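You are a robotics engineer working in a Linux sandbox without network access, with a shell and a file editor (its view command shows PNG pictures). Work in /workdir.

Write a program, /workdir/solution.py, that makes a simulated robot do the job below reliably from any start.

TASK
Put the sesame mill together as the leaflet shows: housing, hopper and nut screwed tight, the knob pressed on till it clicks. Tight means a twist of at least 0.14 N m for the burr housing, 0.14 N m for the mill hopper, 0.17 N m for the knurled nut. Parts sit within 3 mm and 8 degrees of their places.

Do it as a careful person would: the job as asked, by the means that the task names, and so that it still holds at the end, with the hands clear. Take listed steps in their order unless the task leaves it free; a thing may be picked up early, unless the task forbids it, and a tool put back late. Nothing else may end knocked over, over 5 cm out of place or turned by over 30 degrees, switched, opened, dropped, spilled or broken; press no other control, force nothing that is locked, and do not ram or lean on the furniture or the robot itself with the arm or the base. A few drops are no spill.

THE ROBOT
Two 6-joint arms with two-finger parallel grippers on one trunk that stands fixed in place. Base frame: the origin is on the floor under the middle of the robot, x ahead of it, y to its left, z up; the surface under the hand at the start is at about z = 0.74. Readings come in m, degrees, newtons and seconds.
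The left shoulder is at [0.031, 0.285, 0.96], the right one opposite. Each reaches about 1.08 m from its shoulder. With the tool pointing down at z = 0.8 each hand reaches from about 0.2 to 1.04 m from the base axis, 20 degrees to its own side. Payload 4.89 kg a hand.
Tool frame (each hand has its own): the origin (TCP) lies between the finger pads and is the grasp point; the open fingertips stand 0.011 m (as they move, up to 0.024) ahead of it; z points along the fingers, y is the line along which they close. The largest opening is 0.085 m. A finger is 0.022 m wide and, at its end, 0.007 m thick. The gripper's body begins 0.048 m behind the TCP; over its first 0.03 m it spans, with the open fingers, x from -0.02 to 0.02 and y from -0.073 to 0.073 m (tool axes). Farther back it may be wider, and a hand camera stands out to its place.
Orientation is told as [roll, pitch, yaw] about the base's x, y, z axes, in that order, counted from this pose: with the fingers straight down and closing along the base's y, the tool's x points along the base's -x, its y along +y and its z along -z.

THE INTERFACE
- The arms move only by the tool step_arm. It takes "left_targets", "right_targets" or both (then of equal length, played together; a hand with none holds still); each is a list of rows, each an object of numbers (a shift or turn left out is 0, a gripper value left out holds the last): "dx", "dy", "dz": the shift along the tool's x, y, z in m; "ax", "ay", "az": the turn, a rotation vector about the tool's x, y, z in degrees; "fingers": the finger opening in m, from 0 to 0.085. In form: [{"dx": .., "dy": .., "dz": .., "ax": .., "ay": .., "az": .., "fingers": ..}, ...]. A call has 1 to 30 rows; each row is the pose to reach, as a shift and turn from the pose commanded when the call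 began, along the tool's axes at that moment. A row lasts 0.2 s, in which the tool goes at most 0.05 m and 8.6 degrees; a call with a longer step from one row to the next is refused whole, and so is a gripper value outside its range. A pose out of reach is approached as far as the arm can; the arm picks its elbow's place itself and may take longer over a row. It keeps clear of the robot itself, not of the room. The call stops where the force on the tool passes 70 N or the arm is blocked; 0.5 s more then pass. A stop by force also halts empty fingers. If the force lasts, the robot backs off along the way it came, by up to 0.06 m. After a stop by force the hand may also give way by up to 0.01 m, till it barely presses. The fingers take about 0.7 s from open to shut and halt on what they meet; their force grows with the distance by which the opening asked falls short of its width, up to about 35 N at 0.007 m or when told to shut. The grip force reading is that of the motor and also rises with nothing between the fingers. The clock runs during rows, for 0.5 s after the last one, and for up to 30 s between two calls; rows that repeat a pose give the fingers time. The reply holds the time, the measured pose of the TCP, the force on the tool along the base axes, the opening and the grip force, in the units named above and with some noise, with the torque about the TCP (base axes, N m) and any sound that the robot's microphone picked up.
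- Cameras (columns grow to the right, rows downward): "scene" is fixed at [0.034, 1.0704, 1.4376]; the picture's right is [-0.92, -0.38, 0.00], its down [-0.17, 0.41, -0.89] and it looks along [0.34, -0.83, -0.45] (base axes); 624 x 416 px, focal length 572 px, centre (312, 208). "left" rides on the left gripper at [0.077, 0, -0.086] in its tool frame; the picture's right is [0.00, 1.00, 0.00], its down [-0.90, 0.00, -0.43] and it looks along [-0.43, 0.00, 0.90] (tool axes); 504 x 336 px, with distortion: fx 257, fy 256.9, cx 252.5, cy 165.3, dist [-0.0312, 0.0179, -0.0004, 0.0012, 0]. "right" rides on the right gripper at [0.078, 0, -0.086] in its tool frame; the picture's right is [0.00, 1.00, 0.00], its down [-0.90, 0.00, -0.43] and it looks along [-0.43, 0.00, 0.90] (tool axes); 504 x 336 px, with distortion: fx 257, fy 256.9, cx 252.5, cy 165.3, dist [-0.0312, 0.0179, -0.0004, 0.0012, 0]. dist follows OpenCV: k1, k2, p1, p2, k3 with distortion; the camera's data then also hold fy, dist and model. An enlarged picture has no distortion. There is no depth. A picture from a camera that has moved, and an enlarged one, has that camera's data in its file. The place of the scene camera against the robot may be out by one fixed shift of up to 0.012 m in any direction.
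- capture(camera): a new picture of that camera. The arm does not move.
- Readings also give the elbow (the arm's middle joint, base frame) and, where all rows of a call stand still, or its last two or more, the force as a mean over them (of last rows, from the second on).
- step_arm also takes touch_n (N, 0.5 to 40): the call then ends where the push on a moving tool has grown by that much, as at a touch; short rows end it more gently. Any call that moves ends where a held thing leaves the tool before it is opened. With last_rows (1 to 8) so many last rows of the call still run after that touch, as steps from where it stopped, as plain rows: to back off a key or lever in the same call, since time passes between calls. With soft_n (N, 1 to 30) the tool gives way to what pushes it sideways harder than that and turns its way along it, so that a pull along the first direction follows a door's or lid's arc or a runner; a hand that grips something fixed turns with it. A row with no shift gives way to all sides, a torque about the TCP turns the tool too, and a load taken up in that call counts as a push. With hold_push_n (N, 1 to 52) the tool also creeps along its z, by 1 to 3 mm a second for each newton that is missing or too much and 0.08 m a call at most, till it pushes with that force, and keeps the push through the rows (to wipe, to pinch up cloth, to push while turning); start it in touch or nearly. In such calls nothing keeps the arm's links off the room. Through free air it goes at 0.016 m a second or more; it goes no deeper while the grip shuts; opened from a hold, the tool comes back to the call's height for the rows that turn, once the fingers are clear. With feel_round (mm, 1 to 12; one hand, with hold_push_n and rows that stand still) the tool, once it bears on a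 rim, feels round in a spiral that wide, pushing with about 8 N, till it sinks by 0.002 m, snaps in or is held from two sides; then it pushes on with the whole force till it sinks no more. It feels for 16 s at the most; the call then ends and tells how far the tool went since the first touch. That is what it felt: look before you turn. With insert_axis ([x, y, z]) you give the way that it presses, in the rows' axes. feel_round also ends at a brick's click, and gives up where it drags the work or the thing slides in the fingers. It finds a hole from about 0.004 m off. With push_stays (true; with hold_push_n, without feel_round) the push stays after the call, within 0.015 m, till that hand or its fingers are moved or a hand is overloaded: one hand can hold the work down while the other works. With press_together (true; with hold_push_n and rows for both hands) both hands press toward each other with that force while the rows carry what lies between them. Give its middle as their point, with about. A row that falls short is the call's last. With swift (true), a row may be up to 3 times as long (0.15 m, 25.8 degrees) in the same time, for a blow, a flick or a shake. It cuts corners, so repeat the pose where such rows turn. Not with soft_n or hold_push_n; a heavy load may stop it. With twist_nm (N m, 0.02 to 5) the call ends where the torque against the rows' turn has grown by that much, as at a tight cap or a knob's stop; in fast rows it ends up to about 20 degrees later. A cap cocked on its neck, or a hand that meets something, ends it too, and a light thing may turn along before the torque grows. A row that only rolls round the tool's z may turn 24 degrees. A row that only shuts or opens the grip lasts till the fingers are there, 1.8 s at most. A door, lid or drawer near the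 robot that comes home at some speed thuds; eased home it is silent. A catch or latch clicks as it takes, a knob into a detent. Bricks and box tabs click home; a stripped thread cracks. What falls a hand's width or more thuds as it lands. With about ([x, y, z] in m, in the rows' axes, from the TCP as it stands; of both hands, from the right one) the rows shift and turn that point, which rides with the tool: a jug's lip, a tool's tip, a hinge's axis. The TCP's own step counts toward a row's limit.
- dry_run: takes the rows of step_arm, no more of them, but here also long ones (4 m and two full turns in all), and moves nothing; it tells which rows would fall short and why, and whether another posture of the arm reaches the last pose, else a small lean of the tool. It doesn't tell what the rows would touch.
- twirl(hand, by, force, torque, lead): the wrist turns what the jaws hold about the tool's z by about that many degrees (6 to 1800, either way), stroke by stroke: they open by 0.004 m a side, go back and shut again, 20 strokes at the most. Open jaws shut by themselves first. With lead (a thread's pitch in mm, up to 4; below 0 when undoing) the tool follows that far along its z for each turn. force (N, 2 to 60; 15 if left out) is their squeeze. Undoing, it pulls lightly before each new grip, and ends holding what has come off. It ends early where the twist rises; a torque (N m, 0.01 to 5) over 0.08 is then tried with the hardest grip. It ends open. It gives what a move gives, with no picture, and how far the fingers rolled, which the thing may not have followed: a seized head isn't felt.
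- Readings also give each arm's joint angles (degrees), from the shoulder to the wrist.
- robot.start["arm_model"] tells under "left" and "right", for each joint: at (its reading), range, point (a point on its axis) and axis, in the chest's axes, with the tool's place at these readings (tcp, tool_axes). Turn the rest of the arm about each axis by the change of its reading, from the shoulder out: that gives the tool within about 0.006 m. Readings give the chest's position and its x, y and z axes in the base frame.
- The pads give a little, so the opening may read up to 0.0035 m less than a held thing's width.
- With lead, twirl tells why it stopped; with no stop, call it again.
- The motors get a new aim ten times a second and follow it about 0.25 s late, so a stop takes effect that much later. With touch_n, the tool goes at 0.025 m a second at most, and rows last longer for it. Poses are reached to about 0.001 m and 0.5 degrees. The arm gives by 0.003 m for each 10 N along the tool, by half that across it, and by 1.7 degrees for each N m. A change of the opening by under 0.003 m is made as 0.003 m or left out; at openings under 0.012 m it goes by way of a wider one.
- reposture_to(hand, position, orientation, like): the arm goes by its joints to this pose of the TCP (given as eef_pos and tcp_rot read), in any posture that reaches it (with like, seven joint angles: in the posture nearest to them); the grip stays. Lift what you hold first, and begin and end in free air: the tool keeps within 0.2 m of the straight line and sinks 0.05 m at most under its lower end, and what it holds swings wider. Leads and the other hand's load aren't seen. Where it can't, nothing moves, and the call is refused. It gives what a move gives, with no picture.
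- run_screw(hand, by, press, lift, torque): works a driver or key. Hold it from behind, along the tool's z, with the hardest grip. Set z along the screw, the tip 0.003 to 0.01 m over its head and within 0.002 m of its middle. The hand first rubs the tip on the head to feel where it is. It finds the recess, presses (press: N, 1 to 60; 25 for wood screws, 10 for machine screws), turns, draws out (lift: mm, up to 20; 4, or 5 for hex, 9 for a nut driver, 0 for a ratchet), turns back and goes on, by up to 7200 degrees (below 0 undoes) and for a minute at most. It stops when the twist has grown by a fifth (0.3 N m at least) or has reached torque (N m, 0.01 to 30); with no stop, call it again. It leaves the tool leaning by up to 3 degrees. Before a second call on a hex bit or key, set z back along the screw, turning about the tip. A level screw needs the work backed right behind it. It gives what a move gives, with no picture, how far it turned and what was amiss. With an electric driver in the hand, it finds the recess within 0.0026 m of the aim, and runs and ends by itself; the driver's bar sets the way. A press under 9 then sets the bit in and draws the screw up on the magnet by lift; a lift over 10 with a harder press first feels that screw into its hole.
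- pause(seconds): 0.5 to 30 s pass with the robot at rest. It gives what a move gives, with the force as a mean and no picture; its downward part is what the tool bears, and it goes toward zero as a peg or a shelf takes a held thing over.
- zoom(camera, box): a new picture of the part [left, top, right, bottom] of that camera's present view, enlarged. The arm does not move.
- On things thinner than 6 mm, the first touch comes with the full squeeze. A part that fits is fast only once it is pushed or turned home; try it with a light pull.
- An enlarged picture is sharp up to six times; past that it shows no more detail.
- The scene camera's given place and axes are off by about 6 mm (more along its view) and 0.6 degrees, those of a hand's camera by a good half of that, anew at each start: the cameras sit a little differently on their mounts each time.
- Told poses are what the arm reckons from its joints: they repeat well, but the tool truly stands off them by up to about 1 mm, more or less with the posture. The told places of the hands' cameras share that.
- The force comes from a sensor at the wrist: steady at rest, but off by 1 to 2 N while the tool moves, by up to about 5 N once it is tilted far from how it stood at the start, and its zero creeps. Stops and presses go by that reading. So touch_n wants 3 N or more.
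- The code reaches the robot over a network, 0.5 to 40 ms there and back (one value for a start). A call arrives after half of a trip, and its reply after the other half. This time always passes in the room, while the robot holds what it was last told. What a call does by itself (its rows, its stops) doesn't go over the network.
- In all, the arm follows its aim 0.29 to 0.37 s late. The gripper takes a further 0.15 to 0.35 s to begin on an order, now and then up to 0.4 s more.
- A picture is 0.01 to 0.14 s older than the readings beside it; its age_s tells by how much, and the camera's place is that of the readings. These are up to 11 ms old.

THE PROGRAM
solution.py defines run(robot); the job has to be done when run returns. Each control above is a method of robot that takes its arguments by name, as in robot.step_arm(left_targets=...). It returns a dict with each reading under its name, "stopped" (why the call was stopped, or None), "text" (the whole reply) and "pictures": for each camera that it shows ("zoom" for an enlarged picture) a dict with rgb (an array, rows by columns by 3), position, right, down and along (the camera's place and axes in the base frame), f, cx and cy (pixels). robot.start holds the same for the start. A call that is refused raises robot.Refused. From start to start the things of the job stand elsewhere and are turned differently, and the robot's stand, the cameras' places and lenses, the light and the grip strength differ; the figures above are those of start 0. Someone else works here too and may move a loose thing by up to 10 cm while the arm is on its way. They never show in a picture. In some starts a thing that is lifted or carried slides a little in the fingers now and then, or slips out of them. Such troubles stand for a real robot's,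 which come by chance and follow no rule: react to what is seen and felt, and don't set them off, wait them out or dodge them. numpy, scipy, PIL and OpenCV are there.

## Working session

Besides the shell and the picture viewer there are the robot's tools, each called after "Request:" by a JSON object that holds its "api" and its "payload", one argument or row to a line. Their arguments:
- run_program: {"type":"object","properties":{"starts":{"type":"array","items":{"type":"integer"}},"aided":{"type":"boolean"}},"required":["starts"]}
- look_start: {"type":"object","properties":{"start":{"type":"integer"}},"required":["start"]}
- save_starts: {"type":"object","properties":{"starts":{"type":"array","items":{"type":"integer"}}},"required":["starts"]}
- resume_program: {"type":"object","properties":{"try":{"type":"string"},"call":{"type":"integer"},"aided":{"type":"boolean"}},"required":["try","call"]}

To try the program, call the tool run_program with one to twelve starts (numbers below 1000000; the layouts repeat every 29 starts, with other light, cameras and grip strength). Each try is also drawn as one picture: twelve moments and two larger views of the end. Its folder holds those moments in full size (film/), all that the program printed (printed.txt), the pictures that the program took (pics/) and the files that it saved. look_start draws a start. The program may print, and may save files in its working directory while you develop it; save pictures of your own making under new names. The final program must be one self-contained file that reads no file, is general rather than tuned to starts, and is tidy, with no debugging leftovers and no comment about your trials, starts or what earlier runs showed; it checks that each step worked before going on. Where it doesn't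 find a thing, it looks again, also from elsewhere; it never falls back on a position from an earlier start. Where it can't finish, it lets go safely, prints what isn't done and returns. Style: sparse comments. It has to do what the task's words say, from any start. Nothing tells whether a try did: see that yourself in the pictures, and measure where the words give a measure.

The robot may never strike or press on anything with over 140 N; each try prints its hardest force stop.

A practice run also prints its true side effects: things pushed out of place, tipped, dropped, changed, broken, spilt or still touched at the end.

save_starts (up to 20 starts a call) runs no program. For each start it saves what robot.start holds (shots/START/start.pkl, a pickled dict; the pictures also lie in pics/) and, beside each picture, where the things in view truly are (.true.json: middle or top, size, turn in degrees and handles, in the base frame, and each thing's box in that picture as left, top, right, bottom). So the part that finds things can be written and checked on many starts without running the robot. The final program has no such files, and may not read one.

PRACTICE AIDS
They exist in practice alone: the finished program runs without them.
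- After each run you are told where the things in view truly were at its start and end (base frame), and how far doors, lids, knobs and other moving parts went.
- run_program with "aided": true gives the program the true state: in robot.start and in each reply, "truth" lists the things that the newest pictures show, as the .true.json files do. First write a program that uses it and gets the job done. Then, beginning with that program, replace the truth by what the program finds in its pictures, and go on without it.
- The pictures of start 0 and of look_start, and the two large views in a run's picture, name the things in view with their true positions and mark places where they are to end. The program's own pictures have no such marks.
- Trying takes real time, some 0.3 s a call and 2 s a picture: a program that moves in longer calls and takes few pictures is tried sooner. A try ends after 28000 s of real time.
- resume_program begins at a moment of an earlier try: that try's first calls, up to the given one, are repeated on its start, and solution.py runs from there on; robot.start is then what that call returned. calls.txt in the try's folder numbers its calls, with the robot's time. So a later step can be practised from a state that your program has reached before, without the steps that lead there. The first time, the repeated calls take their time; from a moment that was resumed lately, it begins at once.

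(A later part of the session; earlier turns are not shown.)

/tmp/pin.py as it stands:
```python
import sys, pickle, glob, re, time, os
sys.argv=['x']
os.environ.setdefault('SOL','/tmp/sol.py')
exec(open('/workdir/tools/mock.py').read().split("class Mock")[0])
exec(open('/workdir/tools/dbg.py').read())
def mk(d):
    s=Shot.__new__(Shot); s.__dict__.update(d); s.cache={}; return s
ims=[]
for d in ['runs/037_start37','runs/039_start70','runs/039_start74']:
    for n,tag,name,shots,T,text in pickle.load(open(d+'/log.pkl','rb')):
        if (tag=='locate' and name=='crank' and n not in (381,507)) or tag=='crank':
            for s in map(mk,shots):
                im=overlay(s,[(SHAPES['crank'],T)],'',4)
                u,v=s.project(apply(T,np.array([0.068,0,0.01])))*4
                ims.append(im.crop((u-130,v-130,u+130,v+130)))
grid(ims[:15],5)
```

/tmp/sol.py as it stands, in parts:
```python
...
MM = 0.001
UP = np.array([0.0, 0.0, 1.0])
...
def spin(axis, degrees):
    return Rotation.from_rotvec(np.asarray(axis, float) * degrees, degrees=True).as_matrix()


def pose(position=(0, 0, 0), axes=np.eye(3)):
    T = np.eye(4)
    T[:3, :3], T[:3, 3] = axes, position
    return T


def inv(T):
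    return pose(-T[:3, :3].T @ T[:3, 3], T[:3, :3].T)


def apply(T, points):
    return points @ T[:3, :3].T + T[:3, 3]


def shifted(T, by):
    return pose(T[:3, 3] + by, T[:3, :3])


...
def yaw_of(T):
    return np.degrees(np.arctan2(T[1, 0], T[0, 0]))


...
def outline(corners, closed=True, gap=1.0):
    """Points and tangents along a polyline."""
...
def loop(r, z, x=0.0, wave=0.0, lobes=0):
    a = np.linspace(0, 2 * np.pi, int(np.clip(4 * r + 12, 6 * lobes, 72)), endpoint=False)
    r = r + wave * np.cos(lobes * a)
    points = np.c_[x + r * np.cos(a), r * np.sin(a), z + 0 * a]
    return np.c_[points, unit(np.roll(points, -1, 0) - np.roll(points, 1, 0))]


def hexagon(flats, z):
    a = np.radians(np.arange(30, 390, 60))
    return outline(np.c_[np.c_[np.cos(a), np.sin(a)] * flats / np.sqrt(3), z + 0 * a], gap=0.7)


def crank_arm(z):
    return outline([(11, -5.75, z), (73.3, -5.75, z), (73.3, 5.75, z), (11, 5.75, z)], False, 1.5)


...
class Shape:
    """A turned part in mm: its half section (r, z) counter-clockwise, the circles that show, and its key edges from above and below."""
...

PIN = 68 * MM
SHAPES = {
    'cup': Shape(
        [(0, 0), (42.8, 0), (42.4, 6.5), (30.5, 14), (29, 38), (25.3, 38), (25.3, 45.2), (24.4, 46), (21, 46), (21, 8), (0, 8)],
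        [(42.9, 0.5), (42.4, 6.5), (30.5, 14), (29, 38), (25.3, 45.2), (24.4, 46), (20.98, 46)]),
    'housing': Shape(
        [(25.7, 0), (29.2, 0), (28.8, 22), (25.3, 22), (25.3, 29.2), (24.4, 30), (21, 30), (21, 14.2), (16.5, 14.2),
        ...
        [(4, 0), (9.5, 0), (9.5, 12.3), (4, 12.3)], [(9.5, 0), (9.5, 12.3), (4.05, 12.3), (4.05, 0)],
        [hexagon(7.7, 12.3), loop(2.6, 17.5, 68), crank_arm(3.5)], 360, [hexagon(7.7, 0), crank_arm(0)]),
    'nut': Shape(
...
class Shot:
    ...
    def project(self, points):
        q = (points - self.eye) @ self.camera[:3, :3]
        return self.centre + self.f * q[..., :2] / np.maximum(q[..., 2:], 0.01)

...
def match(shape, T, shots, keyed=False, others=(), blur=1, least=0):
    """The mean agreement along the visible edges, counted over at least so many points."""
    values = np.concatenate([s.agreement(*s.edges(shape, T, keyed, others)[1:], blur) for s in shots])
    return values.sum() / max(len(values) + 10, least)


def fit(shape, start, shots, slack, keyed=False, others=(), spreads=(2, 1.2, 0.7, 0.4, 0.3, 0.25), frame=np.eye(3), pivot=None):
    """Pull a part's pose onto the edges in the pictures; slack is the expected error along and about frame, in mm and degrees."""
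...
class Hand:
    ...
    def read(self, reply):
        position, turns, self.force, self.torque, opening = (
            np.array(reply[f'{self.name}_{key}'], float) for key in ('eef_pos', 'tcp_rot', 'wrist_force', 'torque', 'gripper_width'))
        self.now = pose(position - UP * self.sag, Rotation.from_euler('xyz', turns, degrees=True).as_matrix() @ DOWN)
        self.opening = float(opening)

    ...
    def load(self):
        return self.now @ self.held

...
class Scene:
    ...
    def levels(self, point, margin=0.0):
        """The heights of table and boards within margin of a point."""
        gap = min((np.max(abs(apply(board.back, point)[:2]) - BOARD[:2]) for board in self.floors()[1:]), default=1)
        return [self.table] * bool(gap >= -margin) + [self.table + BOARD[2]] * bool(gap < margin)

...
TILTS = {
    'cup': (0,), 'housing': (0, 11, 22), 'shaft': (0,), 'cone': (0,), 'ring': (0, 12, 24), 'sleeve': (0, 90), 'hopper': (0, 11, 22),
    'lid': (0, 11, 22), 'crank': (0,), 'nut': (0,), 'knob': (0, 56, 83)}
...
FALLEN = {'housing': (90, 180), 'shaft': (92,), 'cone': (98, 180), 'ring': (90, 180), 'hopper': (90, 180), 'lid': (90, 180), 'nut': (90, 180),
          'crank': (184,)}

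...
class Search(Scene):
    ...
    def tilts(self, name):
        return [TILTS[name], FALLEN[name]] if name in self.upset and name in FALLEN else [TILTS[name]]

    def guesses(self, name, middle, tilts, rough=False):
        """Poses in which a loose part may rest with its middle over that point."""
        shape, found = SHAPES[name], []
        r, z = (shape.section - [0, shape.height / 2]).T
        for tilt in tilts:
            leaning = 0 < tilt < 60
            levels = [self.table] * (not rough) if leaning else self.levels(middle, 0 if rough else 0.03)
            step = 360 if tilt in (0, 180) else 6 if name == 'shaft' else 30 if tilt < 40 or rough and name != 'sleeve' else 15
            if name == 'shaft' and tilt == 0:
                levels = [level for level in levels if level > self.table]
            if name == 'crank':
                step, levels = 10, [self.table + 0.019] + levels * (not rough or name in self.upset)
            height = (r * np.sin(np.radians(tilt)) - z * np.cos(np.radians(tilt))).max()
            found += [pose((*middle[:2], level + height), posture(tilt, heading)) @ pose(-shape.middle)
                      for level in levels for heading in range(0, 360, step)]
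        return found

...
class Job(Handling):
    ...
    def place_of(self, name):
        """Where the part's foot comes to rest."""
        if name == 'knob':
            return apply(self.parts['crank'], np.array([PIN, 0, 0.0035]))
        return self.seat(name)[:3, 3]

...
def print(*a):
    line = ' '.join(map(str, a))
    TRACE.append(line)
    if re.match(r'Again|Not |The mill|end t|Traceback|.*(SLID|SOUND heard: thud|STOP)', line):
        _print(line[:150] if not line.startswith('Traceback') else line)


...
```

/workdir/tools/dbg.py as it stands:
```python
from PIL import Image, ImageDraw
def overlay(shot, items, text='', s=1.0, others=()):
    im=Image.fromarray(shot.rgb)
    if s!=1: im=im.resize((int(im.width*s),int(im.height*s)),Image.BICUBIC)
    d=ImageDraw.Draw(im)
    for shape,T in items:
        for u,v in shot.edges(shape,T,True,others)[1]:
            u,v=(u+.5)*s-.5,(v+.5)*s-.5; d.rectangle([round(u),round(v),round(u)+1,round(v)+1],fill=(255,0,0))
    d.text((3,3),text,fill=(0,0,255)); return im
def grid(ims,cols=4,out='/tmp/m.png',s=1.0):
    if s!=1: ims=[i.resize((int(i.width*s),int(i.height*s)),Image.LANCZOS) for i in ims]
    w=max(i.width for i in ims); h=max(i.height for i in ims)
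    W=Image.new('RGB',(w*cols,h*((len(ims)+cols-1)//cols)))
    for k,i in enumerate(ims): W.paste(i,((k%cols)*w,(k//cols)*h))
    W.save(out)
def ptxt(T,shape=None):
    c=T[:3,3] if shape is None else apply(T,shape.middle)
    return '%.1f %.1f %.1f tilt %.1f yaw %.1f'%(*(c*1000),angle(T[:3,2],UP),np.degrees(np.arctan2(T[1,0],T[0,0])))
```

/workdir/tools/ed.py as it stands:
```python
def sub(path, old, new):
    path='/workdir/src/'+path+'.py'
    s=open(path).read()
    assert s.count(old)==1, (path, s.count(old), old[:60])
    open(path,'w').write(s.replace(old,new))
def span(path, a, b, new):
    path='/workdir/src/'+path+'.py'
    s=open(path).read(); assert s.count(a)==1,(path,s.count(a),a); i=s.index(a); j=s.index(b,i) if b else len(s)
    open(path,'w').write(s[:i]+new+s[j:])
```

View /tmp/m.png

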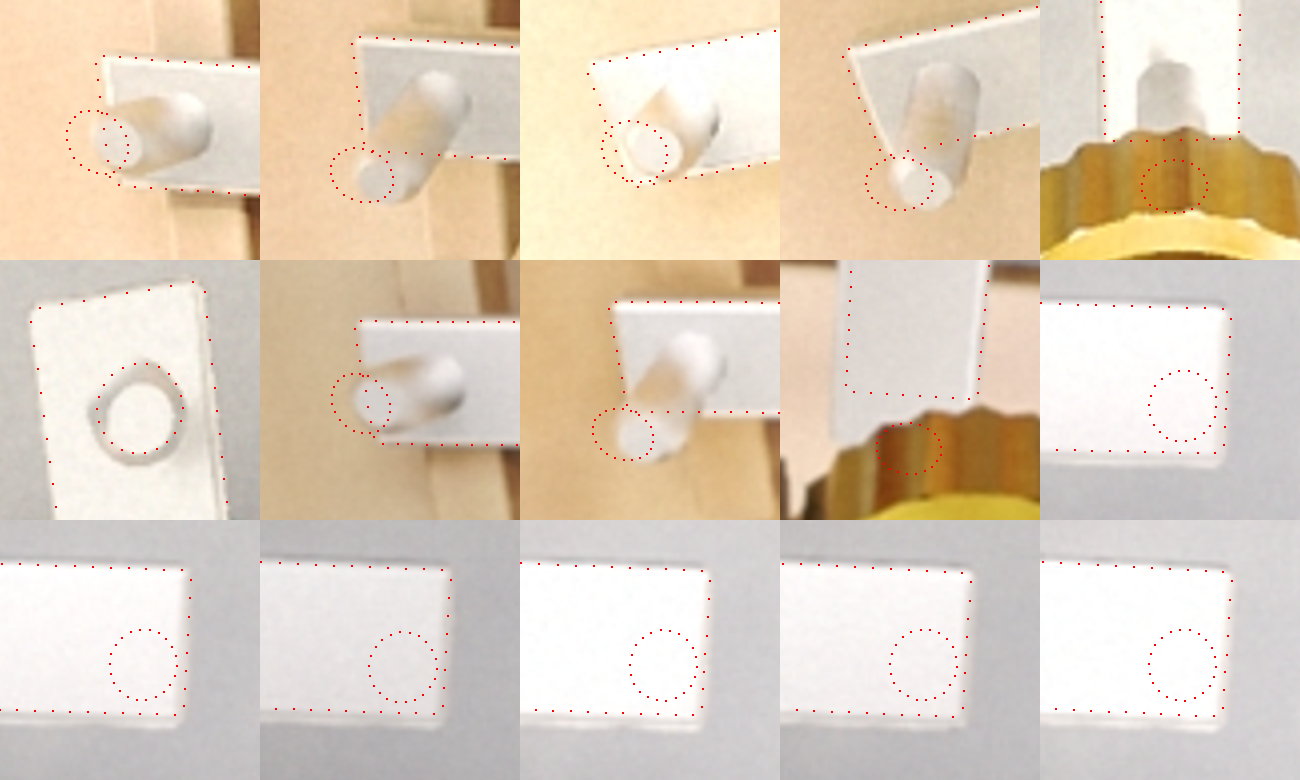

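```bash
cd /workdir && cat > /tmp/pin2.py <<'EOF'
exec(open('/tmp/pin.py').read().split('ims=[]')[0])
V=[]
for d in ['runs/037_start37','runs/039_start70','runs/039_start74']:
    for n,tag,name,shots,T,text in pickle.load(open(d+'/log.pkl','rb')):
        if (tag=='locate' and name=='crank' and n not in (381,507)) or tag=='crank':
            for s in map(mk,shots):
                u,v=s.project(apply(T,np.array([0.068,0,0.01])))*4
                V.append((s,T,np.array([u-130,v-130])))
M={0:(117,147),1:(118,181),2:(135,153),3:(146,187),5:(141,156),6:(116,146),7:(118,180)}
def res(x,ks): return np.concatenate([(V[k][0].project(apply(V[k][1],x*MM))+.5)*4-.5-V[k][2]-M[k] for k in ks])
for ks in ([0,1],[2,3],[6,7],list(M)):
    r=least_squares(res,np.array([68,0,17.5]),args=(ks,)); print(ks,r.x.round(2),r.fun.round(1))
for k in M: print(k, apply(inv(V[k][1]),V[k][0].eye).round(3))
EOF
python /tmp/pin2.py; ls runs/039_start74; grep -n "lowered knob\|crank crank\|press" runs/039_*/trace.txt | cut -c1-170
```

```text
[0, 1] [66.4   0.39 17.66] [-1.9  0.3  1.8 -0.3]
[2, 3] [65.95  0.34 18.48] [ 2.6 -0.4 -2.5  0.4]
[6, 7] [66.43  0.23 18.09] [-1.1  0.2  1.  -0.2]
[0, 1, 2, 3, 5, 6, 7] [66.77  0.47 17.2 ] [ -4.    0.2  -0.7  -2.6  -3.8  -0.6 -10.   -5.2  -7.4  12.9  -0.6   1.4   0.9  -3.1]
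0 [ 0.001 -0.021  0.171]
1 [ 0.006 -0.09   0.168]
2 [ 0.027 -0.028  0.171]
3 [ 0.016 -0.096  0.168]
5 [0.088 0.007 0.162]
6 [ 0.    -0.021  0.176]
7 [-0.    -0.091  0.173]
calls.txt
film
film.png
log.pkl
pics
printed.txt
solution.py
state_hopper_on.pkl
state_housing_on.pkl
state_knob_on.pkl
state_nut_on.pkl
state_pre_cone.pkl
state_pre_crank.pkl
state_pre_hopper.pkl
state_pre_housing.pkl
state_pre_knob.pkl
state_pre_lid.pkl
state_pre_nut.pkl
state_pre_ring.pkl
state_pre_shaft.pkl
state_pre_sleeve.pkl
trace.txt
runs/039_start60/trace.txt:99:[423] crank crank (657.2 56.4 863.8 t5.0>96 y93.8) match 0.70
runs/039_start60/trace.txt:129:[551] crank crank (655.4 56.6 863.9 t0.9>-100 y91.8) match 0.43
runs/039_start60/trace.txt:131:[556] lowered knob left -2.1 palm -57.6 False [-0.1 -0.5  5.1]
runs/039_start60/trace.txt:133:[560] crank crank (655.1 56.7 863.9 t1.6>-94 y91.7) match 0.43
runs/039_start60/trace.txt:135:[565] lowered knob left -2.8 palm -58.4 False [-0.5 -0.9  4.5]
runs/039_start60/trace.txt:141:[587] crank crank (655.2 57.2 863.9 t1.8>-93 y91.7) match 0.42
runs/039_start60/trace.txt:143:[592] lowered knob left -2.8 palm -58.3 False [-0.2 -0.6  4.6]
runs/039_start60/trace.txt:145:[596] crank crank (655.2 56.7 863.9 t0.9>-99 y92.0) match 0.43
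runs/039_start60/trace.txt:147:[601] lowered knob left -1.6 palm -57.2 True [-0.8 -0.6  1.6]
runs/039_start60/trace.txt:149:[609] press 14 [-0.6  0.6 12.7] (653.7 125.8 918.4 t0.3>-160 y1.8) False
runs/039_start60/trace.txt:151:[610] press 24 [-1.   3.3 24.6] (654.0 127.6 917.2 t0.7>-122 y1.8) True
runs/039_start62/trace.txt:91:[366] crank crank (617.8 -101.2 863.6 t6.0>94 y92.0) match 0.60
runs/039_start62/trace.txt:121:[495] crank crank (614.8 -99.7 863.8 t1.2>-98 y87.5) match 0.40
runs/039_start62/trace.txt:123:[500] lowered knob left -1.4 palm -58.1 True [0.4 0.7 1.6]
runs/039_start62/trace.txt:125:[508] press 14 [ 0.   2.  13.8] (618.7 -31.1 917.6 t0.3>-21 y-2.9) False
runs/039_start62/trace.txt:127:[509] press 24 [ 0.4  5.2 21.9] (619.8 -28.7 915.6 t1.0>-87 y-2.9) True
runs/039_start63/trace.txt:91:[371] crank crank (510.2 6.0 863.1 t5.7>92 y94.2) match 0.64
runs/039_start63/trace.txt:121:[519] crank crank (509.6 5.6 863.2 t1.9>-93 y93.0) match 0.40
runs/039_start63/trace.txt:123:[524] lowered knob left -2.0 palm -59.5 True [ 0.2 -0.5  1.6]
runs/039_start63/trace.txt:125:[532] press 14 [-0.4  1.5 12.8] (506.2 73.7 917.3 t0.5>-166 y3.0) False
runs/039_start63/trace.txt:127:[533] press 24 [-0.2  4.2 22.2] (507.0 76.1 915.2 t1.1>-132 y3.0) True
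runs/039_start70/trace.txt:155:[641] crank crank (443.4 -59.1 863.2 t6.7>89 y90.7) match 0.58
runs/039_start70/trace.txt:189:[788] crank crank (442.9 -58.2 863.2 t5.5>88 y87.4) match 0.40
runs/039_start70/trace.txt:191:[793] lowered knob left 13.3 palm -50.3 True [ 0.7 -1.2  1.3]
runs/039_start70/trace.txt:193:[797] crank crank (442.9 -58.3 863.2 t5.9>87 y87.3) match 0.42
runs/039_start70/trace.txt:195:[802] lowered knob left 13.6 palm -49.8 True [ 0.7 -1.2  1.3]
runs/039_start70/trace.txt:201:[824] crank crank (443.2 -58.4 863.2 t6.3>88 y86.9) match 0.38
runs/039_start70/trace.txt:203:[829] lowered knob left 14.8 palm -47.3 True [ 0.2 -0.7  1.1]
runs/039_start70/trace.txt:205:[833] crank crank (443.2 -58.1 863.2 t6.3>88 y87.0) match 0.42
runs/039_start70/trace.txt:207:[838] lowered knob left 14.9 palm -47.3 True [ 0.8 -0.8  0.8]
runs/039_start70/trace.txt:213:[860] crank crank (442.9 -58.6 863.2 t6.5>88 y86.7) match 0.38
runs/039_start70/trace.txt:215:[865] lowered knob left 14.7 palm -49.6 True [ 0.8 -1.1  1. ]
runs/039_start70/trace.txt:217:[869] crank crank (442.9 -58.2 863.2 t5.8>85 y86.5) match 0.37
runs/039_start70/trace.txt:219:[874] lowered knob left 13.9 palm -50.2 True [ 0.5 -1.4  1. ]
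runs/039_start70/trace.txt:226:[913] crank crank (442.8 -58.3 863.2 t6.4>88 y86.5) match 0.43
runs/039_start70/trace.txt:228:[918] lowered knob left 14.4 palm -48.1 True [ 0.3 -1.3  1. ]
runs/039_start70/trace.txt:230:[922] crank crank (443.1 -58.4 863.2 t6.6>87 y86.3) match 0.42
runs/039_start70/trace.txt:232:[927] lowered knob left 14.4 palm -47.9 True [ 0.6 -1.5  1.1]
runs/039_start70/trace.txt:238:[949] crank crank (443.1 -58.3 863.2 t6.5>88 y86.1) match 0.39
runs/039_start70/trace.txt:240:[954] lowered knob left 15.1 palm -49.0 True [ 0.4 -1.3  1.3]
runs/039_start70/trace.txt:242:[958] crank crank (443.4 -58.2 863.2 t6.3>88 y86.1) match 0.41
runs/039_start70/trace.txt:244:[962] lowered knob left 14.9 palm -49.2 True [ 0.6 -1.6  1.5]
runs/039_start70/trace.txt:250:[984] crank crank (442.9 -58.4 863.2 t6.1>85 y85.6) match 0.39
runs/039_start70/trace.txt:252:[989] lowered knob left 14.3 palm -48.7 True [ 1.  -1.3  1.7]
runs/039_start70/trace.txt:254:[993] crank crank (443.3 -58.2 863.2 t6.5>87 y86.1) match 0.41
runs/039_start70/trace.txt:256:[998] lowered knob left 14.7 palm -48.2 True [ 0.7 -0.5  2. ]
runs/039_start70/trace.txt:263:[1035] crank crank (443.0 -58.6 863.2 t6.5>85 y86.1) match 0.41
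runs/039_start70/trace.txt:265:[1040] lowered knob left 14.7 palm -47.7 True [ 0.3 -1.5  1.6]
runs/039_start70/trace.txt:267:[1044] crank crank (443.3 -58.3 863.2 t6.6>84 y85.6) match 0.40
runs/039_start70/trace.txt:269:[1049] lowered knob left 14.8 palm -47.5 True [ 0.3 -1.5  1.7]
runs/039_start70/trace.txt:275:[1071] crank crank (442.9 -58.2 863.2 t6.3>88 y85.4) match 0.41
runs/039_start70/trace.txt:277:[1076] lowered knob left 14.7 palm -50.2 True [ 0.2 -1.3  1.3]
runs/039_start70/trace.txt:279:[1080] crank crank (443.1 -58.4 863.2 t6.1>85 y85.0) match 0.40
runs/039_start70/trace.txt:281:[1085] lowered knob left 14.4 palm -50.3 True [ 0.2 -1.7  1.5]
runs/039_start74/trace.txt:96:[392] crank crank (460.2 5.0 863.7 t5.0>97 y94.6) match 0.70
runs/039_start74/trace.txt:126:[521] crank crank (455.7 6.7 863.8 t1.2>-102 y89.3) match 0.44
runs/039_start74/trace.txt:128:[526] lowered knob left -1.4 palm -57.2 True [ 0.3 -0.9  2. ]
runs/039_start74/trace.txt:130:[534] press 14 [ 0.3  0.2 13.4] (457.2 75.3 917.6 t0.4>-124 y-0.8) False
runs/039_start74/trace.txt:132:[535] press 24 [ 0.3  4.9 19.2] (457.6 76.6 914.3 t0.7>-117 y-0.2) True
runs/039_start75/trace.txt:86:[345] crank crank (462.0 -17.2 863.8 t5.5>91 y92.0) match 0.65
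runs/039_start75/trace.txt:116:[475] crank crank (459.1 -16.3 863.8 t0.8>-106 y86.5) match 0.42
runs/039_start75/trace.txt:118:[480] lowered knob left -0.4 palm -57.3 True [ 0.2 -1.1  1.5]
runs/039_start75/trace.txt:120:[488] press 14 [ 0.   0.7 12.9] (464.2 52.5 918.1 t0.3>-48 y-3.1) False
runs/039_start75/trace.txt:122:[489] press 24 [-0.3  2.3 23.6] (464.7 53.7 916.5 t0.3>-93 y-3.1) True
runs/039_start77/trace.txt:97:[417] crank crank (524.6 39.0 864.0 t5.0>96 y94.1) match 0.66
runs/039_start77/trace.txt:127:[565] crank crank (522.1 38.7 864.0 t1.5>-97 y92.7) match 0.42
runs/039_start77/trace.txt:129:[570] lowered knob left -2.1 palm -58.8 True [-0.2  0.1  1.2]
runs/039_start77/trace.txt:131:[578] press 14 [ 0.2  1.7 13.6] (519.1 107.5 917.5 t0.8>-127 y2.6) False
runs/039_start77/trace.txt:133:[579] press 24 [-0.1  3.5 23.6] (519.3 109.4 916.1 t1.0>-124 y2.7) True
runs/039_start82/trace.txt:86:[349] crank crank (504.5 -57.9 863.3 t7.2>92 y92.3) match 0.65
runs/039_start82/trace.txt:116:[477] crank crank (500.9 -58.2 863.4 t0.3>-136 y90.3) match 0.44
runs/039_start82/trace.txt:118:[482] lowered knob left -0.4 palm -55.1 True [-0.2 -0.2  1.6]
runs/039_start82/trace.txt:120:[490] press 14 [-0.3  1.3 13.6] (502.0 11.4 917.6 t0.5>158 y0.3) False
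runs/039_start82/trace.txt:122:[491] press 24 [-1.   3.8 25. ] (502.6 12.5 916.6 t0.5>-168 y0.3) True
```

```bash
cd /workdir && ls; ls shots | head -3; ls shots/0 shots/0/pics; python - <<'EOF'
import json,glob
d=json.load(open(glob.glob('/workdir/shots/0/pics/*scene.true.json')[0]))
L=d if isinstance(d,list) else d.get('things',d)
for t in L:
    if 'crank' in t['name'] or 'cup' in t['name']: print(t)
EOF
tail -30 runs/039_start74/printed.txt
```

```text
exp
geo18.pkl
pics
runs
shots
solution.py
src
src_old
start0
tools
0
1
10
shots/0:
pics
start.pkl

shots/0/pics:
000_left.json
000_left.png
000_left.true.json
000_right.json
000_right.png
000_right.true.json
000_scene.json
000_scene.png
000_scene.true.json
{'name': 'mill cup', 'centre': [0.501, -0.068, 0.763], 'size': [0.086, 0.086, 0.046], 'yaw': 67.0, 'tilt': 0, 'foot_top_z': [0.74, 0.786], 'box': [301, 226, 335, 256]}
{'name': 'mill crank', 'centre': [0.523, -0.287, 0.768], 'size': [0.082, 0.019, 0.018], 'yaw': -87.0, 'tilt': 0, 'foot_top_z': [0.759, 0.777], 'box': [334, 193, 346, 210]}
{'name': 'crank knob', 'centre': [0.405, -0.538, 0.752], 'size': [0.024, 0.024, 0.03], 'yaw': 90.0, 'tilt': 83, 'foot_top_z': [0.735, 0.769], 'box': [399, 176, 409, 185]}
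{'name': 'crank board', 'centre': [0.435, -0.33, 0.749], 'size': [0.26, 0.28, 0.019], 'yaw': -87.0, 'tilt': 0, 'foot_top_z': [0.74, 0.759], 'box': [313, 183, 432, 238]}
The mill is put together.
end t=926 calls=538
```

```bash
cd /workdir && cat > /tmp/pin3.py <<'EOF'
exec(open('/tmp/pin.py').read().split('ims=[]')[0])
V=[];W=[]
for d in sorted(glob.glob('runs/039_*')+glob.glob('runs/037_*')):
    if 'start70' in d: continue
    L=[e for e in pickle.load(open(d+'/log.pkl','rb'))]
    for n,tag,name,shots,T,text in [e for e in L if e[1]=='locate' and e[2]=='crank'][:1]: V.append((list(map(mk,shots)),T))
    for n,tag,name,shots,T,text in [e for e in L if e[1]=='crank'][1:2]: W.append((list(map(mk,shots)),T))
print(len(V),len(W))
def shp(end=73.3,w=5.75,t=3.5,px=68,pz=17.5,pr=2.6):
    arm=lambda z: outline([(11, -w, z), (end, -w, z), (end, w, z), (11, w, z)], False, 1.5)
    return Shape([(4, 0), (9.5, 0), (9.5, 12.3), (4, 12.3)], [(9.5, 0), (9.5, 12.3), (4.05, 12.3), (4.05, 0)],[hexagon(7.7, 12.3), loop(pr, pz, px), arm(t)], 360, [hexagon(7.7, 0), arm(0)])
def sc(**k):
    s=shp(**k)
    return np.mean([match(s,fit(s,T,S,[1,1,1,.01,.01,2],True,spreads=(.5,.3,.25)),S,True) for S,T in V])
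best=dict(end=72.6,w=5.75,t=3.5,px=66.4,pz=18,pr=2.2)
print(sc(),sc(**best))
for key,vals in dict(end=(72,72.3,72.6,73,73.3),w=(5.6,5.75,5.9,6.05),t=(2.5,3,3.5,4),px=(65.7,66,66.4,66.8),pz=(17.5,18,18.5),pr=(2,2.2,2.4,2.7,3)).items():
    r=[sc(**{**best,key:v}) for v in vals]; best[key]=vals[int(np.argmax(r))]; print(key,vals,np.round(r,3))
print(best)
EOF
python /tmp/pin3.py
```

```text
11 11
0.7435891921577616 0.7802155879927425
end (72, 72.3, 72.6, 73, 73.3) [0.772 0.776 0.78  0.784 0.785]
w (5.6, 5.75, 5.9, 6.05) [0.776 0.785 0.786 0.782]
t (2.5, 3, 3.5, 4) [0.77  0.781 0.786 0.788]
px (65.7, 66, 66.4, 66.8) [0.773 0.781 0.788 0.786]
pz (17.5, 18, 18.5) [0.786 0.788 0.787]
pr (2, 2.2, 2.4, 2.7, 3) [0.789 0.788 0.782 0.772 0.762]
{'end': 73.3, 'w': 5.9, 't': 4, 'px': 66.4, 'pz': 18, 'pr': 2}
```

```bash
cd /workdir && cat > /tmp/pin4.py <<'EOF'
exec(open('/tmp/pin3.py').read().split('def sc')[0])
ims=[]
old=shp(); new=shp(73,5.9,4,66.3,18,2.1)
for S,T in W:
    out=[]
    for s in (old,new):
        best=None
        for droop in (0,):
            T0=pose(T[:3,3],spin(UP,yaw_of(T)))
            oth=[(SHAPES['nut'],shifted(T0,UP*0.0118)),(SHAPES['lid'],shifted(T0,-UP*0.0197))]
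            F=fit(s,T0,S,[1.5,1.5,.1,.3,1,3],True,oth,frame=T0[:3,:3])
        out.append('%.2f tilt %.1f pin %s'%(match(s,F,S,True,oth,least=260),-np.degrees(F[2,0]),((apply(F,np.array([0.068 if s is old else 0.0663,0,0.018]))-T[:3,3])@T0[:3,:3]/MM).round(1)))
    print(out, (apply(inv(T0),S[0].eye)/MM).round())
    ims.append(overlay(S[0],[(new,F)],others=oth))
grid(ims[:6],3)
EOF
python /tmp/pin4.py
```

```text
11 11
['0.38 tilt -2.1 pin [67.3  0.  20.5]', '0.38 tilt 0.4 pin [66.4 -0.1 17.6]'] [ 82.   7. 165.]
['0.42 tilt -0.8 pin [67.7  0.  19. ]', '0.41 tilt 0.6 pin [66.7 -0.3 17.3]'] [ 66.  23. 168.]
['0.43 tilt -1.6 pin [67.5  0.  20. ]', '0.40 tilt 1.1 pin [67.  -0.3 16.7]'] [ 66.  19. 168.]
['0.43 tilt -1.0 pin [67.7  0.1 19.3]', '0.43 tilt 1.4 pin [67.1 -0.3 16.4]'] [ 70.  23. 166.]
['0.43 tilt -0.9 pin [67.7  0.1 19.1]', '0.41 tilt 0.9 pin [67.3 -0.2 16.9]'] [ 69.  20. 170.]
['0.40 tilt -1.2 pin [67.6  0.  19.5]', '0.41 tilt 1.4 pin [67.1 -0.3 16.4]'] [ 66.  21. 163.]
['0.40 tilt -1.9 pin [67.4  0.1 20.3]', '0.41 tilt 0.6 pin [66.6 -0.3 17.3]'] [ 71.  21. 170.]
['0.44 tilt -1.3 pin [67.6  0.1 19.6]', '0.44 tilt 1.0 pin [67.1 -0.4 16.8]'] [ 69.  27. 172.]
['0.43 tilt -0.8 pin [67.7  0.1 19. ]', '0.42 tilt 1.5 pin [67.2 -0.3 16.3]'] [ 67.  18. 166.]
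['0.42 tilt -1.5 pin [67.5  0.1 19.9]', '0.41 tilt 1.1 pin [67.  -0.2 16.8]'] [ 66.  18. 170.]
['0.44 tilt -0.2 pin [67.9  0.1 18.3]', '0.42 tilt 1.6 pin [67.1 -0.3 16.1]'] [ 68.  20. 168.]
```

View /tmp/m.png

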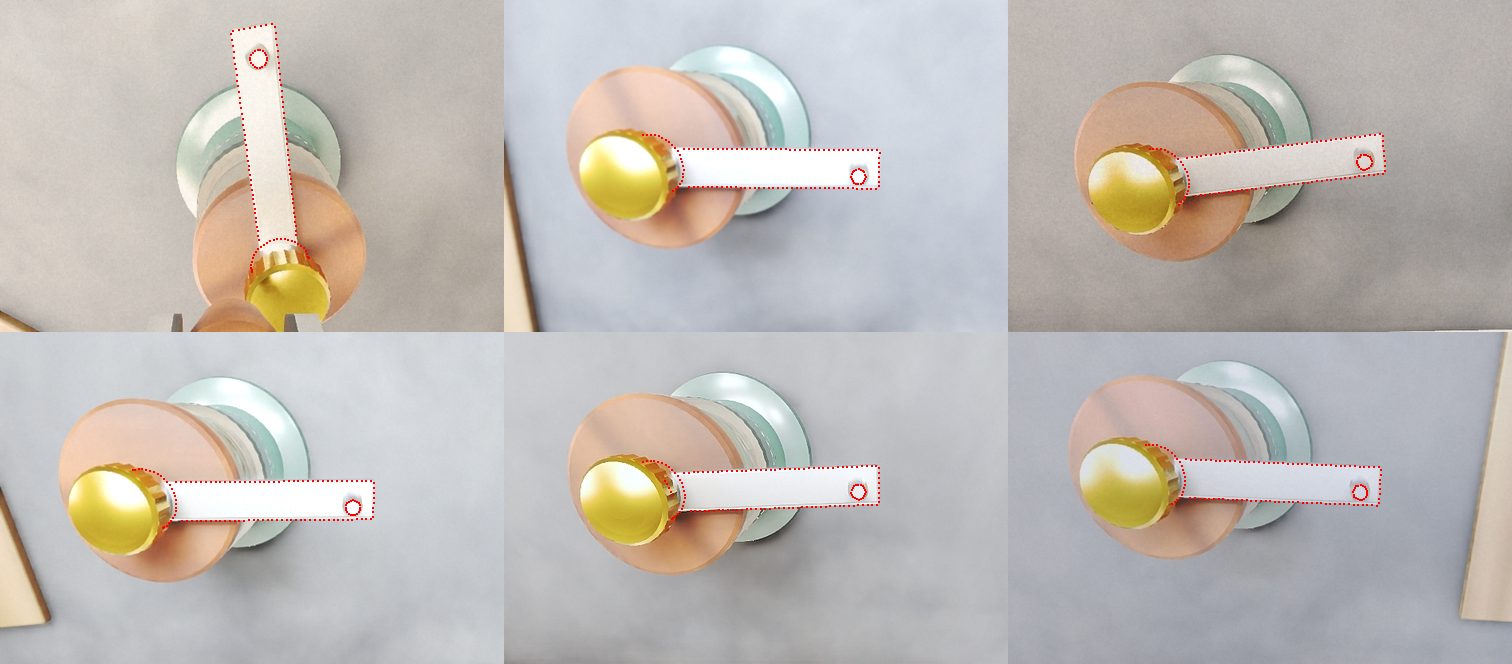

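```bash
cd /workdir && python - <<'EOF'
exec(open('/workdir/tools/ed.py').read())
sub('shapes',"[(11, -5.75, z), (73.3, -5.75, z), (73.3, 5.75, z), (11, 5.75, z)]","[(11, -5.9, z), (73, -5.9, z), (73, 5.9, z), (11, 5.9, z)]")
sub('shapes',"PIN = 68 * MM","PIN = 66.3 * MM")
sub('shapes',"loop(2.6, 17.5, 68), crank_arm(3.5)","loop(2.1, 18, PIN / MM), crank_arm(4)")
sub('job',"np.array([PIN, 0, 0.0035])","np.array([PIN, 0, 0.0055])")
sub('search',"'crank': (184,)}","'crank': (-10, 8, 184)}")
sub('search',"return [TILTS[name], FALLEN[name]] if name in self.upset and name in FALLEN else [TILTS[name]]","return [TILTS[name]] + [(tilt,) for tilt in FALLEN.get(name, ()) if name in self.upset]")
sub('search',"step, levels = 10, [self.table + 0.019] + levels * (not rough or name in self.upset)","step, levels = 10 if rough else 5, [self.table + 0.019] + self.levels(middle, 0.03) * (not rough or name in self.upset)")
EOF
grep -n "def posture" -A6 src/kin.py; python tools/build.py --out /tmp/sol.py && python tools/relocate.py crank 1 037_ 039_ 034_ 032_
```

```text
46:def posture(tilt, heading):
47-    """Axes of a part whose top leans by tilt toward the heading."""
48-    return spin(UP, heading) @ spin([0, 1, 0], tilt)
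49-
50-
51-def yaw_of(T):
52-    return np.degrees(np.arctan2(T[1, 0], T[0, 0]))
037_start37 344 crank was 869.5 -196.4 759.7 tilt 0.0 yaw -94.4 0.73 0.72 now 869.5 -196.4 759.5 tilt 0.0 yaw -94.5 0.77 0.73 ok 4.8s
037_start37 381 crank was 869.8 -190.7 760.0 tilt 0.0 yaw -94.9 0.72 0.72 now 869.9 -190.7 759.8 tilt 0.0 yaw -95.0 0.77 0.73 ok 4.9s
037_start37 419 crank was 860.7 -149.1 751.8 tilt 10.6 yaw -81.3 0.76 0.69 now 860.5 -149.1 751.7 tilt 10.7 yaw -81.3 0.77 0.73 ok 6.9s
037_start38 272 crank was 664.9 -130.4 759.6 tilt 0.0 yaw -96.1 0.72 0.74 now 664.9 -130.4 759.6 tilt 0.0 yaw -96.1 0.75 0.78 ok 5.1s
037_start42 277 crank was 701.7 -171.7 759.1 tilt 0.0 yaw -99.6 0.75 0.73 now 701.8 -171.7 759.0 tilt 0.0 yaw -99.7 0.80 0.75 ok 5.5s
037_start50 368 crank was 501.6 -269.9 758.8 tilt 0.0 yaw -84.5 0.75 0.75 now 501.6 -270.0 758.7 tilt 0.0 yaw -84.6 0.78 0.79 ok 5.5s
039_start60 327 crank was 634.1 -173.5 759.3 tilt 0.0 yaw -80.2 0.75 0.78 now 634.1 -173.6 759.1 tilt 0.0 yaw -80.4 0.80 0.78 ok 5.6s
039_start62 330 crank was 631.1 -344.6 759.6 tilt 0.0 yaw -74.8 0.76 0.77 now 631.1 -344.6 759.5 tilt 0.0 yaw -75.0 0.80 0.76 ok 5.2s
039_start63 335 crank was 508.3 -236.7 758.7 tilt 0.0 yaw -90.0 0.76 0.72 now 508.3 -236.8 758.5 tilt 0.0 yaw -90.1 0.79 0.74 ok 5.0s
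039_start70 475 crank was 492.9 -318.4 759.4 tilt 0.0 yaw -90.4 0.76 0.74 now 493.0 -318.4 759.1 tilt 0.0 yaw -90.5 0.81 0.77 ok 5.6s
039_start70 507 crank was 521.8 -264.6 750.6 tilt 0.0 yaw -98.2 0.52 0.51 now 521.9 -264.5 762.6 tilt 174.6 yaw -105.6 0.76 0.72 ok 7.1s
039_start74 355 crank was 560.2 -178.7 758.7 tilt 0.0 yaw -86.9 0.75 0.75 now 560.3 -178.7 758.6 tilt 0.0 yaw -87.1 0.81 0.75 ok 4.9s
039_start75 309 crank was 568.8 -281.1 760.0 tilt 0.0 yaw -91.7 0.73 0.76 now 568.8 -281.1 759.8 tilt 0.0 yaw -91.8 0.79 0.78 ok 5.0s
039_start77 381 crank was 550.8 -194.4 759.4 tilt 0.0 yaw -97.4 0.73 0.73 now 550.8 -194.4 759.3 tilt 0.0 yaw -97.5 0.78 0.74 ok 4.8s
039_start82 313 crank was 568.0 -252.8 759.2 tilt 0.0 yaw -88.1 0.74 0.74 now 568.0 -252.8 759.0 tilt 0.0 yaw -88.2 0.78 0.77 ok 4.6s
034_start13 278 crank was 701.6 -170.9 759.6 tilt 0.0 yaw -99.4 0.74 0.75 now 701.6 -170.9 759.6 tilt 0.0 yaw -99.5 0.76 0.78 ok 5.3s
034_start15 287 crank was 525.5 -262.2 758.6 tilt 0.0 yaw -90.4 0.77 0.77 now 525.5 -262.2 758.5 tilt 0.0 yaw -90.6 0.77 0.76 ok 4.5s
034_start18 270 crank was 665.3 -279.7 760.7 tilt 0.0 yaw -93.9 0.73 0.73 now 665.3 -279.6 760.5 tilt 0.0 yaw -94.0 0.78 0.76 ok 5.2s
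034_start8 315 crank was 869.7 -196.1 757.0 tilt 0.0 yaw -94.2 0.75 0.73 now 869.8 -196.1 756.8 tilt 0.0 yaw -94.3 0.78 0.76 ok 4.8s
032_start0 306 crank was 521.0 -254.1 759.5 tilt 0.0 yaw -86.7 0.75 0.74 now 521.0 -254.2 759.4 tilt 0.0 yaw -86.8 0.80 0.75 ok 4.7s
```

```bash
cd /workdir && cat exp/f1.py && cat tools/geo.py && python tools/build.py --exp exp/f1.py --out /tmp/geo_sol.py && (SOL=/tmp/geo_sol.py python tools/geo.py 0 1 3 6 7 > /tmp/g1.txt 2>&1 & FALL=1 SOL=/tmp/geo_sol.py python tools/geo.py 0 3 > /tmp/g2.txt 2>&1; wait); cat /tmp/g1.txt /tmp/g2.txt | cut -c1-220
```

```text
def main(robot):
    job = Job(robot)
    job.prepare()
    snapshot(job, 'pre_housing')
    print('missing', [n for n in ORDER if n not in job.parts])
"""geometric dry run with true places and stubbed vision: finds reach and route failures"""
import sys, time
args=sys.argv[1:]; sys.argv=['x']
exec(open('/workdir/tools/mock.py').read().split("if __name__")[0])
import io, contextlib
class M2(Mock):
    def step_arm(s,**k):
        job=s.job; h=next(h for h in job.hands if h.name+'_targets' in k); A=s.T[h.name]; y0=yaw_of(A@pose(axes=DOWN))
        for r in k[h.name+'_targets']:
            B=A@pose([r.get(x,0) for x in('dx','dy','dz')],spin([r.get(x,0) for x in('ax','ay','az')],1))
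            sl=h.links.slack(B)
            if sl<s.low[0]: s.low=(sl,s.step,h.name,ptxt(B@pose(axes=DOWN)),sys._getframe(2).f_code.co_name,sys._getframe(3).f_code.co_name)
            if job.boards and sl>=2:
                g=job.room(h,[B],job.body(h),job.fixtures[:2])
                if g<s.gap[0]: s.gap=(g,s.step)
        o=Mock.step_arm(s,**{a:b for a,b in k.items() if a!='twist_nm'})
        r=k[h.name+'_targets'][-1]
        if 'fingers' in r:
            s.w[h.name]=r['fingers'] if r['fingers']>0 else width_of(s.want)
        if 'touch_n' in k and h.part and h.part!='cup':
            place=job.place_of(h.part); L=s.T[h.name]@h.held
            stop=place[2]+(THREADS[h.part][1]*MM if h.part in THREADS else 0)
            if np.linalg.norm(L[:2,3]-place[:2])<0.005 and L[2,3]<stop:
                s.T[h.name]=shifted(s.T[h.name],UP*(stop-L[2,3])); s.turn=0
                o=s.reply(); o['stopped']='as much as was asked'; return o
        o=s.reply()
        if 'touch_n' in k and s.step=='knob' and not h.part: o['stopped']='as much as was asked' if s.w[h.name]<0.02 else None
        if 'hold_push_n' in k and s.step=='knob': o['text']='heard: snap'
        if h.part in THREADS and h.part in job.mill:
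            if 'twist_nm' in k:
                s.turn+=(y0-yaw_of(s.T[h.name]@pose(axes=DOWN))+30)%360-30
                if s.turn>(2400 if h.part=='nut' else 530):
                    o['stopped']='amount asked'
                    if h.part!='nut': h.held=h.held@pose((0,0,-0.004))
            if s.turn>(2400 if h.part=='nut' else 530): o[h.name+'_torque']=[0,0,0.25]
        return o
for i in (map(int,args) if args else range(29)):
    m=M2(i); job=Job(m); m.job=job; m.low=(99,); m.gap=(9,); m.turn=0; m.step='prep'; t=time.time()
    G['TRUTH']=[load(i)]; G['snapshot']=lambda *a:None
    m.start['truth']=list(load(i).values())
    try: true_survey(job)
    except KeyError:
        job.fixtures=[Solid(pose((1.087,0.095,0.873),spin([0,1,0],36))@pose((0.1,0,0)),0.1,0.21,0.165),Solid(pose((2.277,0,1)),1,3,3)]
    if os.environ.get('FALL'):
        rng=np.random.default_rng(i)
        for name in STANDS:
            job.fixtures.append(Solid(job.parts[name]@pose(STANDS[name][0]),*STANDS[name][1])); job.origins[name]=job.parts[name]
        fit0=job.fit_part
        def fit_part(name):
            if name in FALLEN:
                tilt=FALLEN[name][(i+ORDER.index(name))%len(FALLEN[name])]
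                for _ in range(100):
                    mid=middle_of(name,job.parts[name])+np.r_[rng.normal(0,0.035,2),0]
                    if len(job.levels(mid,SHAPES[name].radius))>1: continue
                    P=job.guesses(name,mid,(tilt,),True); P=P[rng.integers(len(P))]@pose(axes=spin(UP,rng.uniform(0,360)))
                    if min(s.distance(points_of(name,P)).min() for s in job.things(name))>0.005 and mid[0]>job.boards[0][0]-0.15: break
                job.parts[name]=P; print('fallen',name,ptxt(P))
            fit0(name)
        job.fit_part=fit_part
    def locate(hand,name):
        if name=='sleeve' and tilt_of(job.parts[name])>140: job.parts[name]=job.parts[name]@pose(UP*0.045,DOWN)
        middle=middle_of(name,job.parts[name]); top=middle+UP*SHAPES[name].height/2*abs(job.parts[name][2,2])
        job.travel(hand,job.view_from_above(hand,top,0.165)); job.travel(hand,job.view_from_above(hand,middle,0.19+(0.054 if name=='shaft' else 0),-3)); m.want=name
    job.locate=locate; job.measure_mill=lambda h:True; job.measure_shaft=job.measure_crank=job.inspect=lambda h:True; job.look_at_seat=lambda h,n:(1,job.seat(n))
    out=io.StringIO()
    try:
        with contextlib.redirect_stdout(out):
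            job.draw_near()
            for name in ORDER:
                m.step=name; job.fit_part(name)
            for h in job.hands: job.park(h)
        res='ok'
    except Failure as e: res='FAIL %s %s'%(m.step,e)
    L=out.getvalue().split('\n')
    if os.environ.get('V'): print('\n'.join(l for l in L if re.search(os.environ['V'],l)))
    print(i,res,'rows',m.rows,'calls',m.n,'slack',np.round(m.low[0]),m.low[1:],'leaflet %.0f'%(m.gap[0]*1000),m.gap[1:],[l.split()[2]+l.split()[5] for l in L if 'gripped' in l and 'merit' in l and float(l.split()[5])<12],[l for l in L if 'Again' in l][:2],'%.0fs'%(time.time()-t),flush=True)
0 ok rows 1670 calls 267 slack 4.0 ('lid', 'right', '(227.5 -208.5 829.2 t0.0>2 y-0.0)', 'travel', 'locate') leaflet 42 ('sleeve',) [] [] 15s
1 ok rows 1609 calls 256 slack 16.0 ('knob', 'right', '(419.0 -509.0 772.7 t0.0>58 y-0.0)', 'take', 'fetch') leaflet 58 ('crank',) [] [] 13s
3 ok rows 1568 calls 255 slack 15.0 ('hopper', 'right', '(420.0 -388.0 794.3 t0.0>85 y-6.0)', 'take', 'fetch') leaflet 50 ('crank',) [] [] 13s
6 ok rows 1583 calls 256 slack 12.0 ('ring', 'left', '(312.0 187.0 789.2 t0.0>0 y6.0)', 'take', 'fetch') leaflet 50 ('knob',) [] [] 13s
7 ok rows 1599 calls 255 slack 15.0 ('sleeve', 'left', '(415.0 344.0 797.6 t0.0>0 y-5.0)', 'take', 'fetch') leaflet 38 ('knob',) [] [] 13s
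0 ok rows 2381 calls 352 slack 4.0 ('shaft', 'left', '(500.8 199.3 836.8 t34.0>-24 y156.0)', 'travel', 'take') leaflet 29 ('ring',) ['shaft1.0'] [] 48s
3 ok rows 2444 calls 370 slack 5.0 ('hopper', 'right', '(407.1 -380.4 787.8 t65.0>-120 y-120.0)', 'take', 'stand_up') leaflet 19 ('housing',) ['shaft11.5', 'hopper6.1'] [] 61s
```

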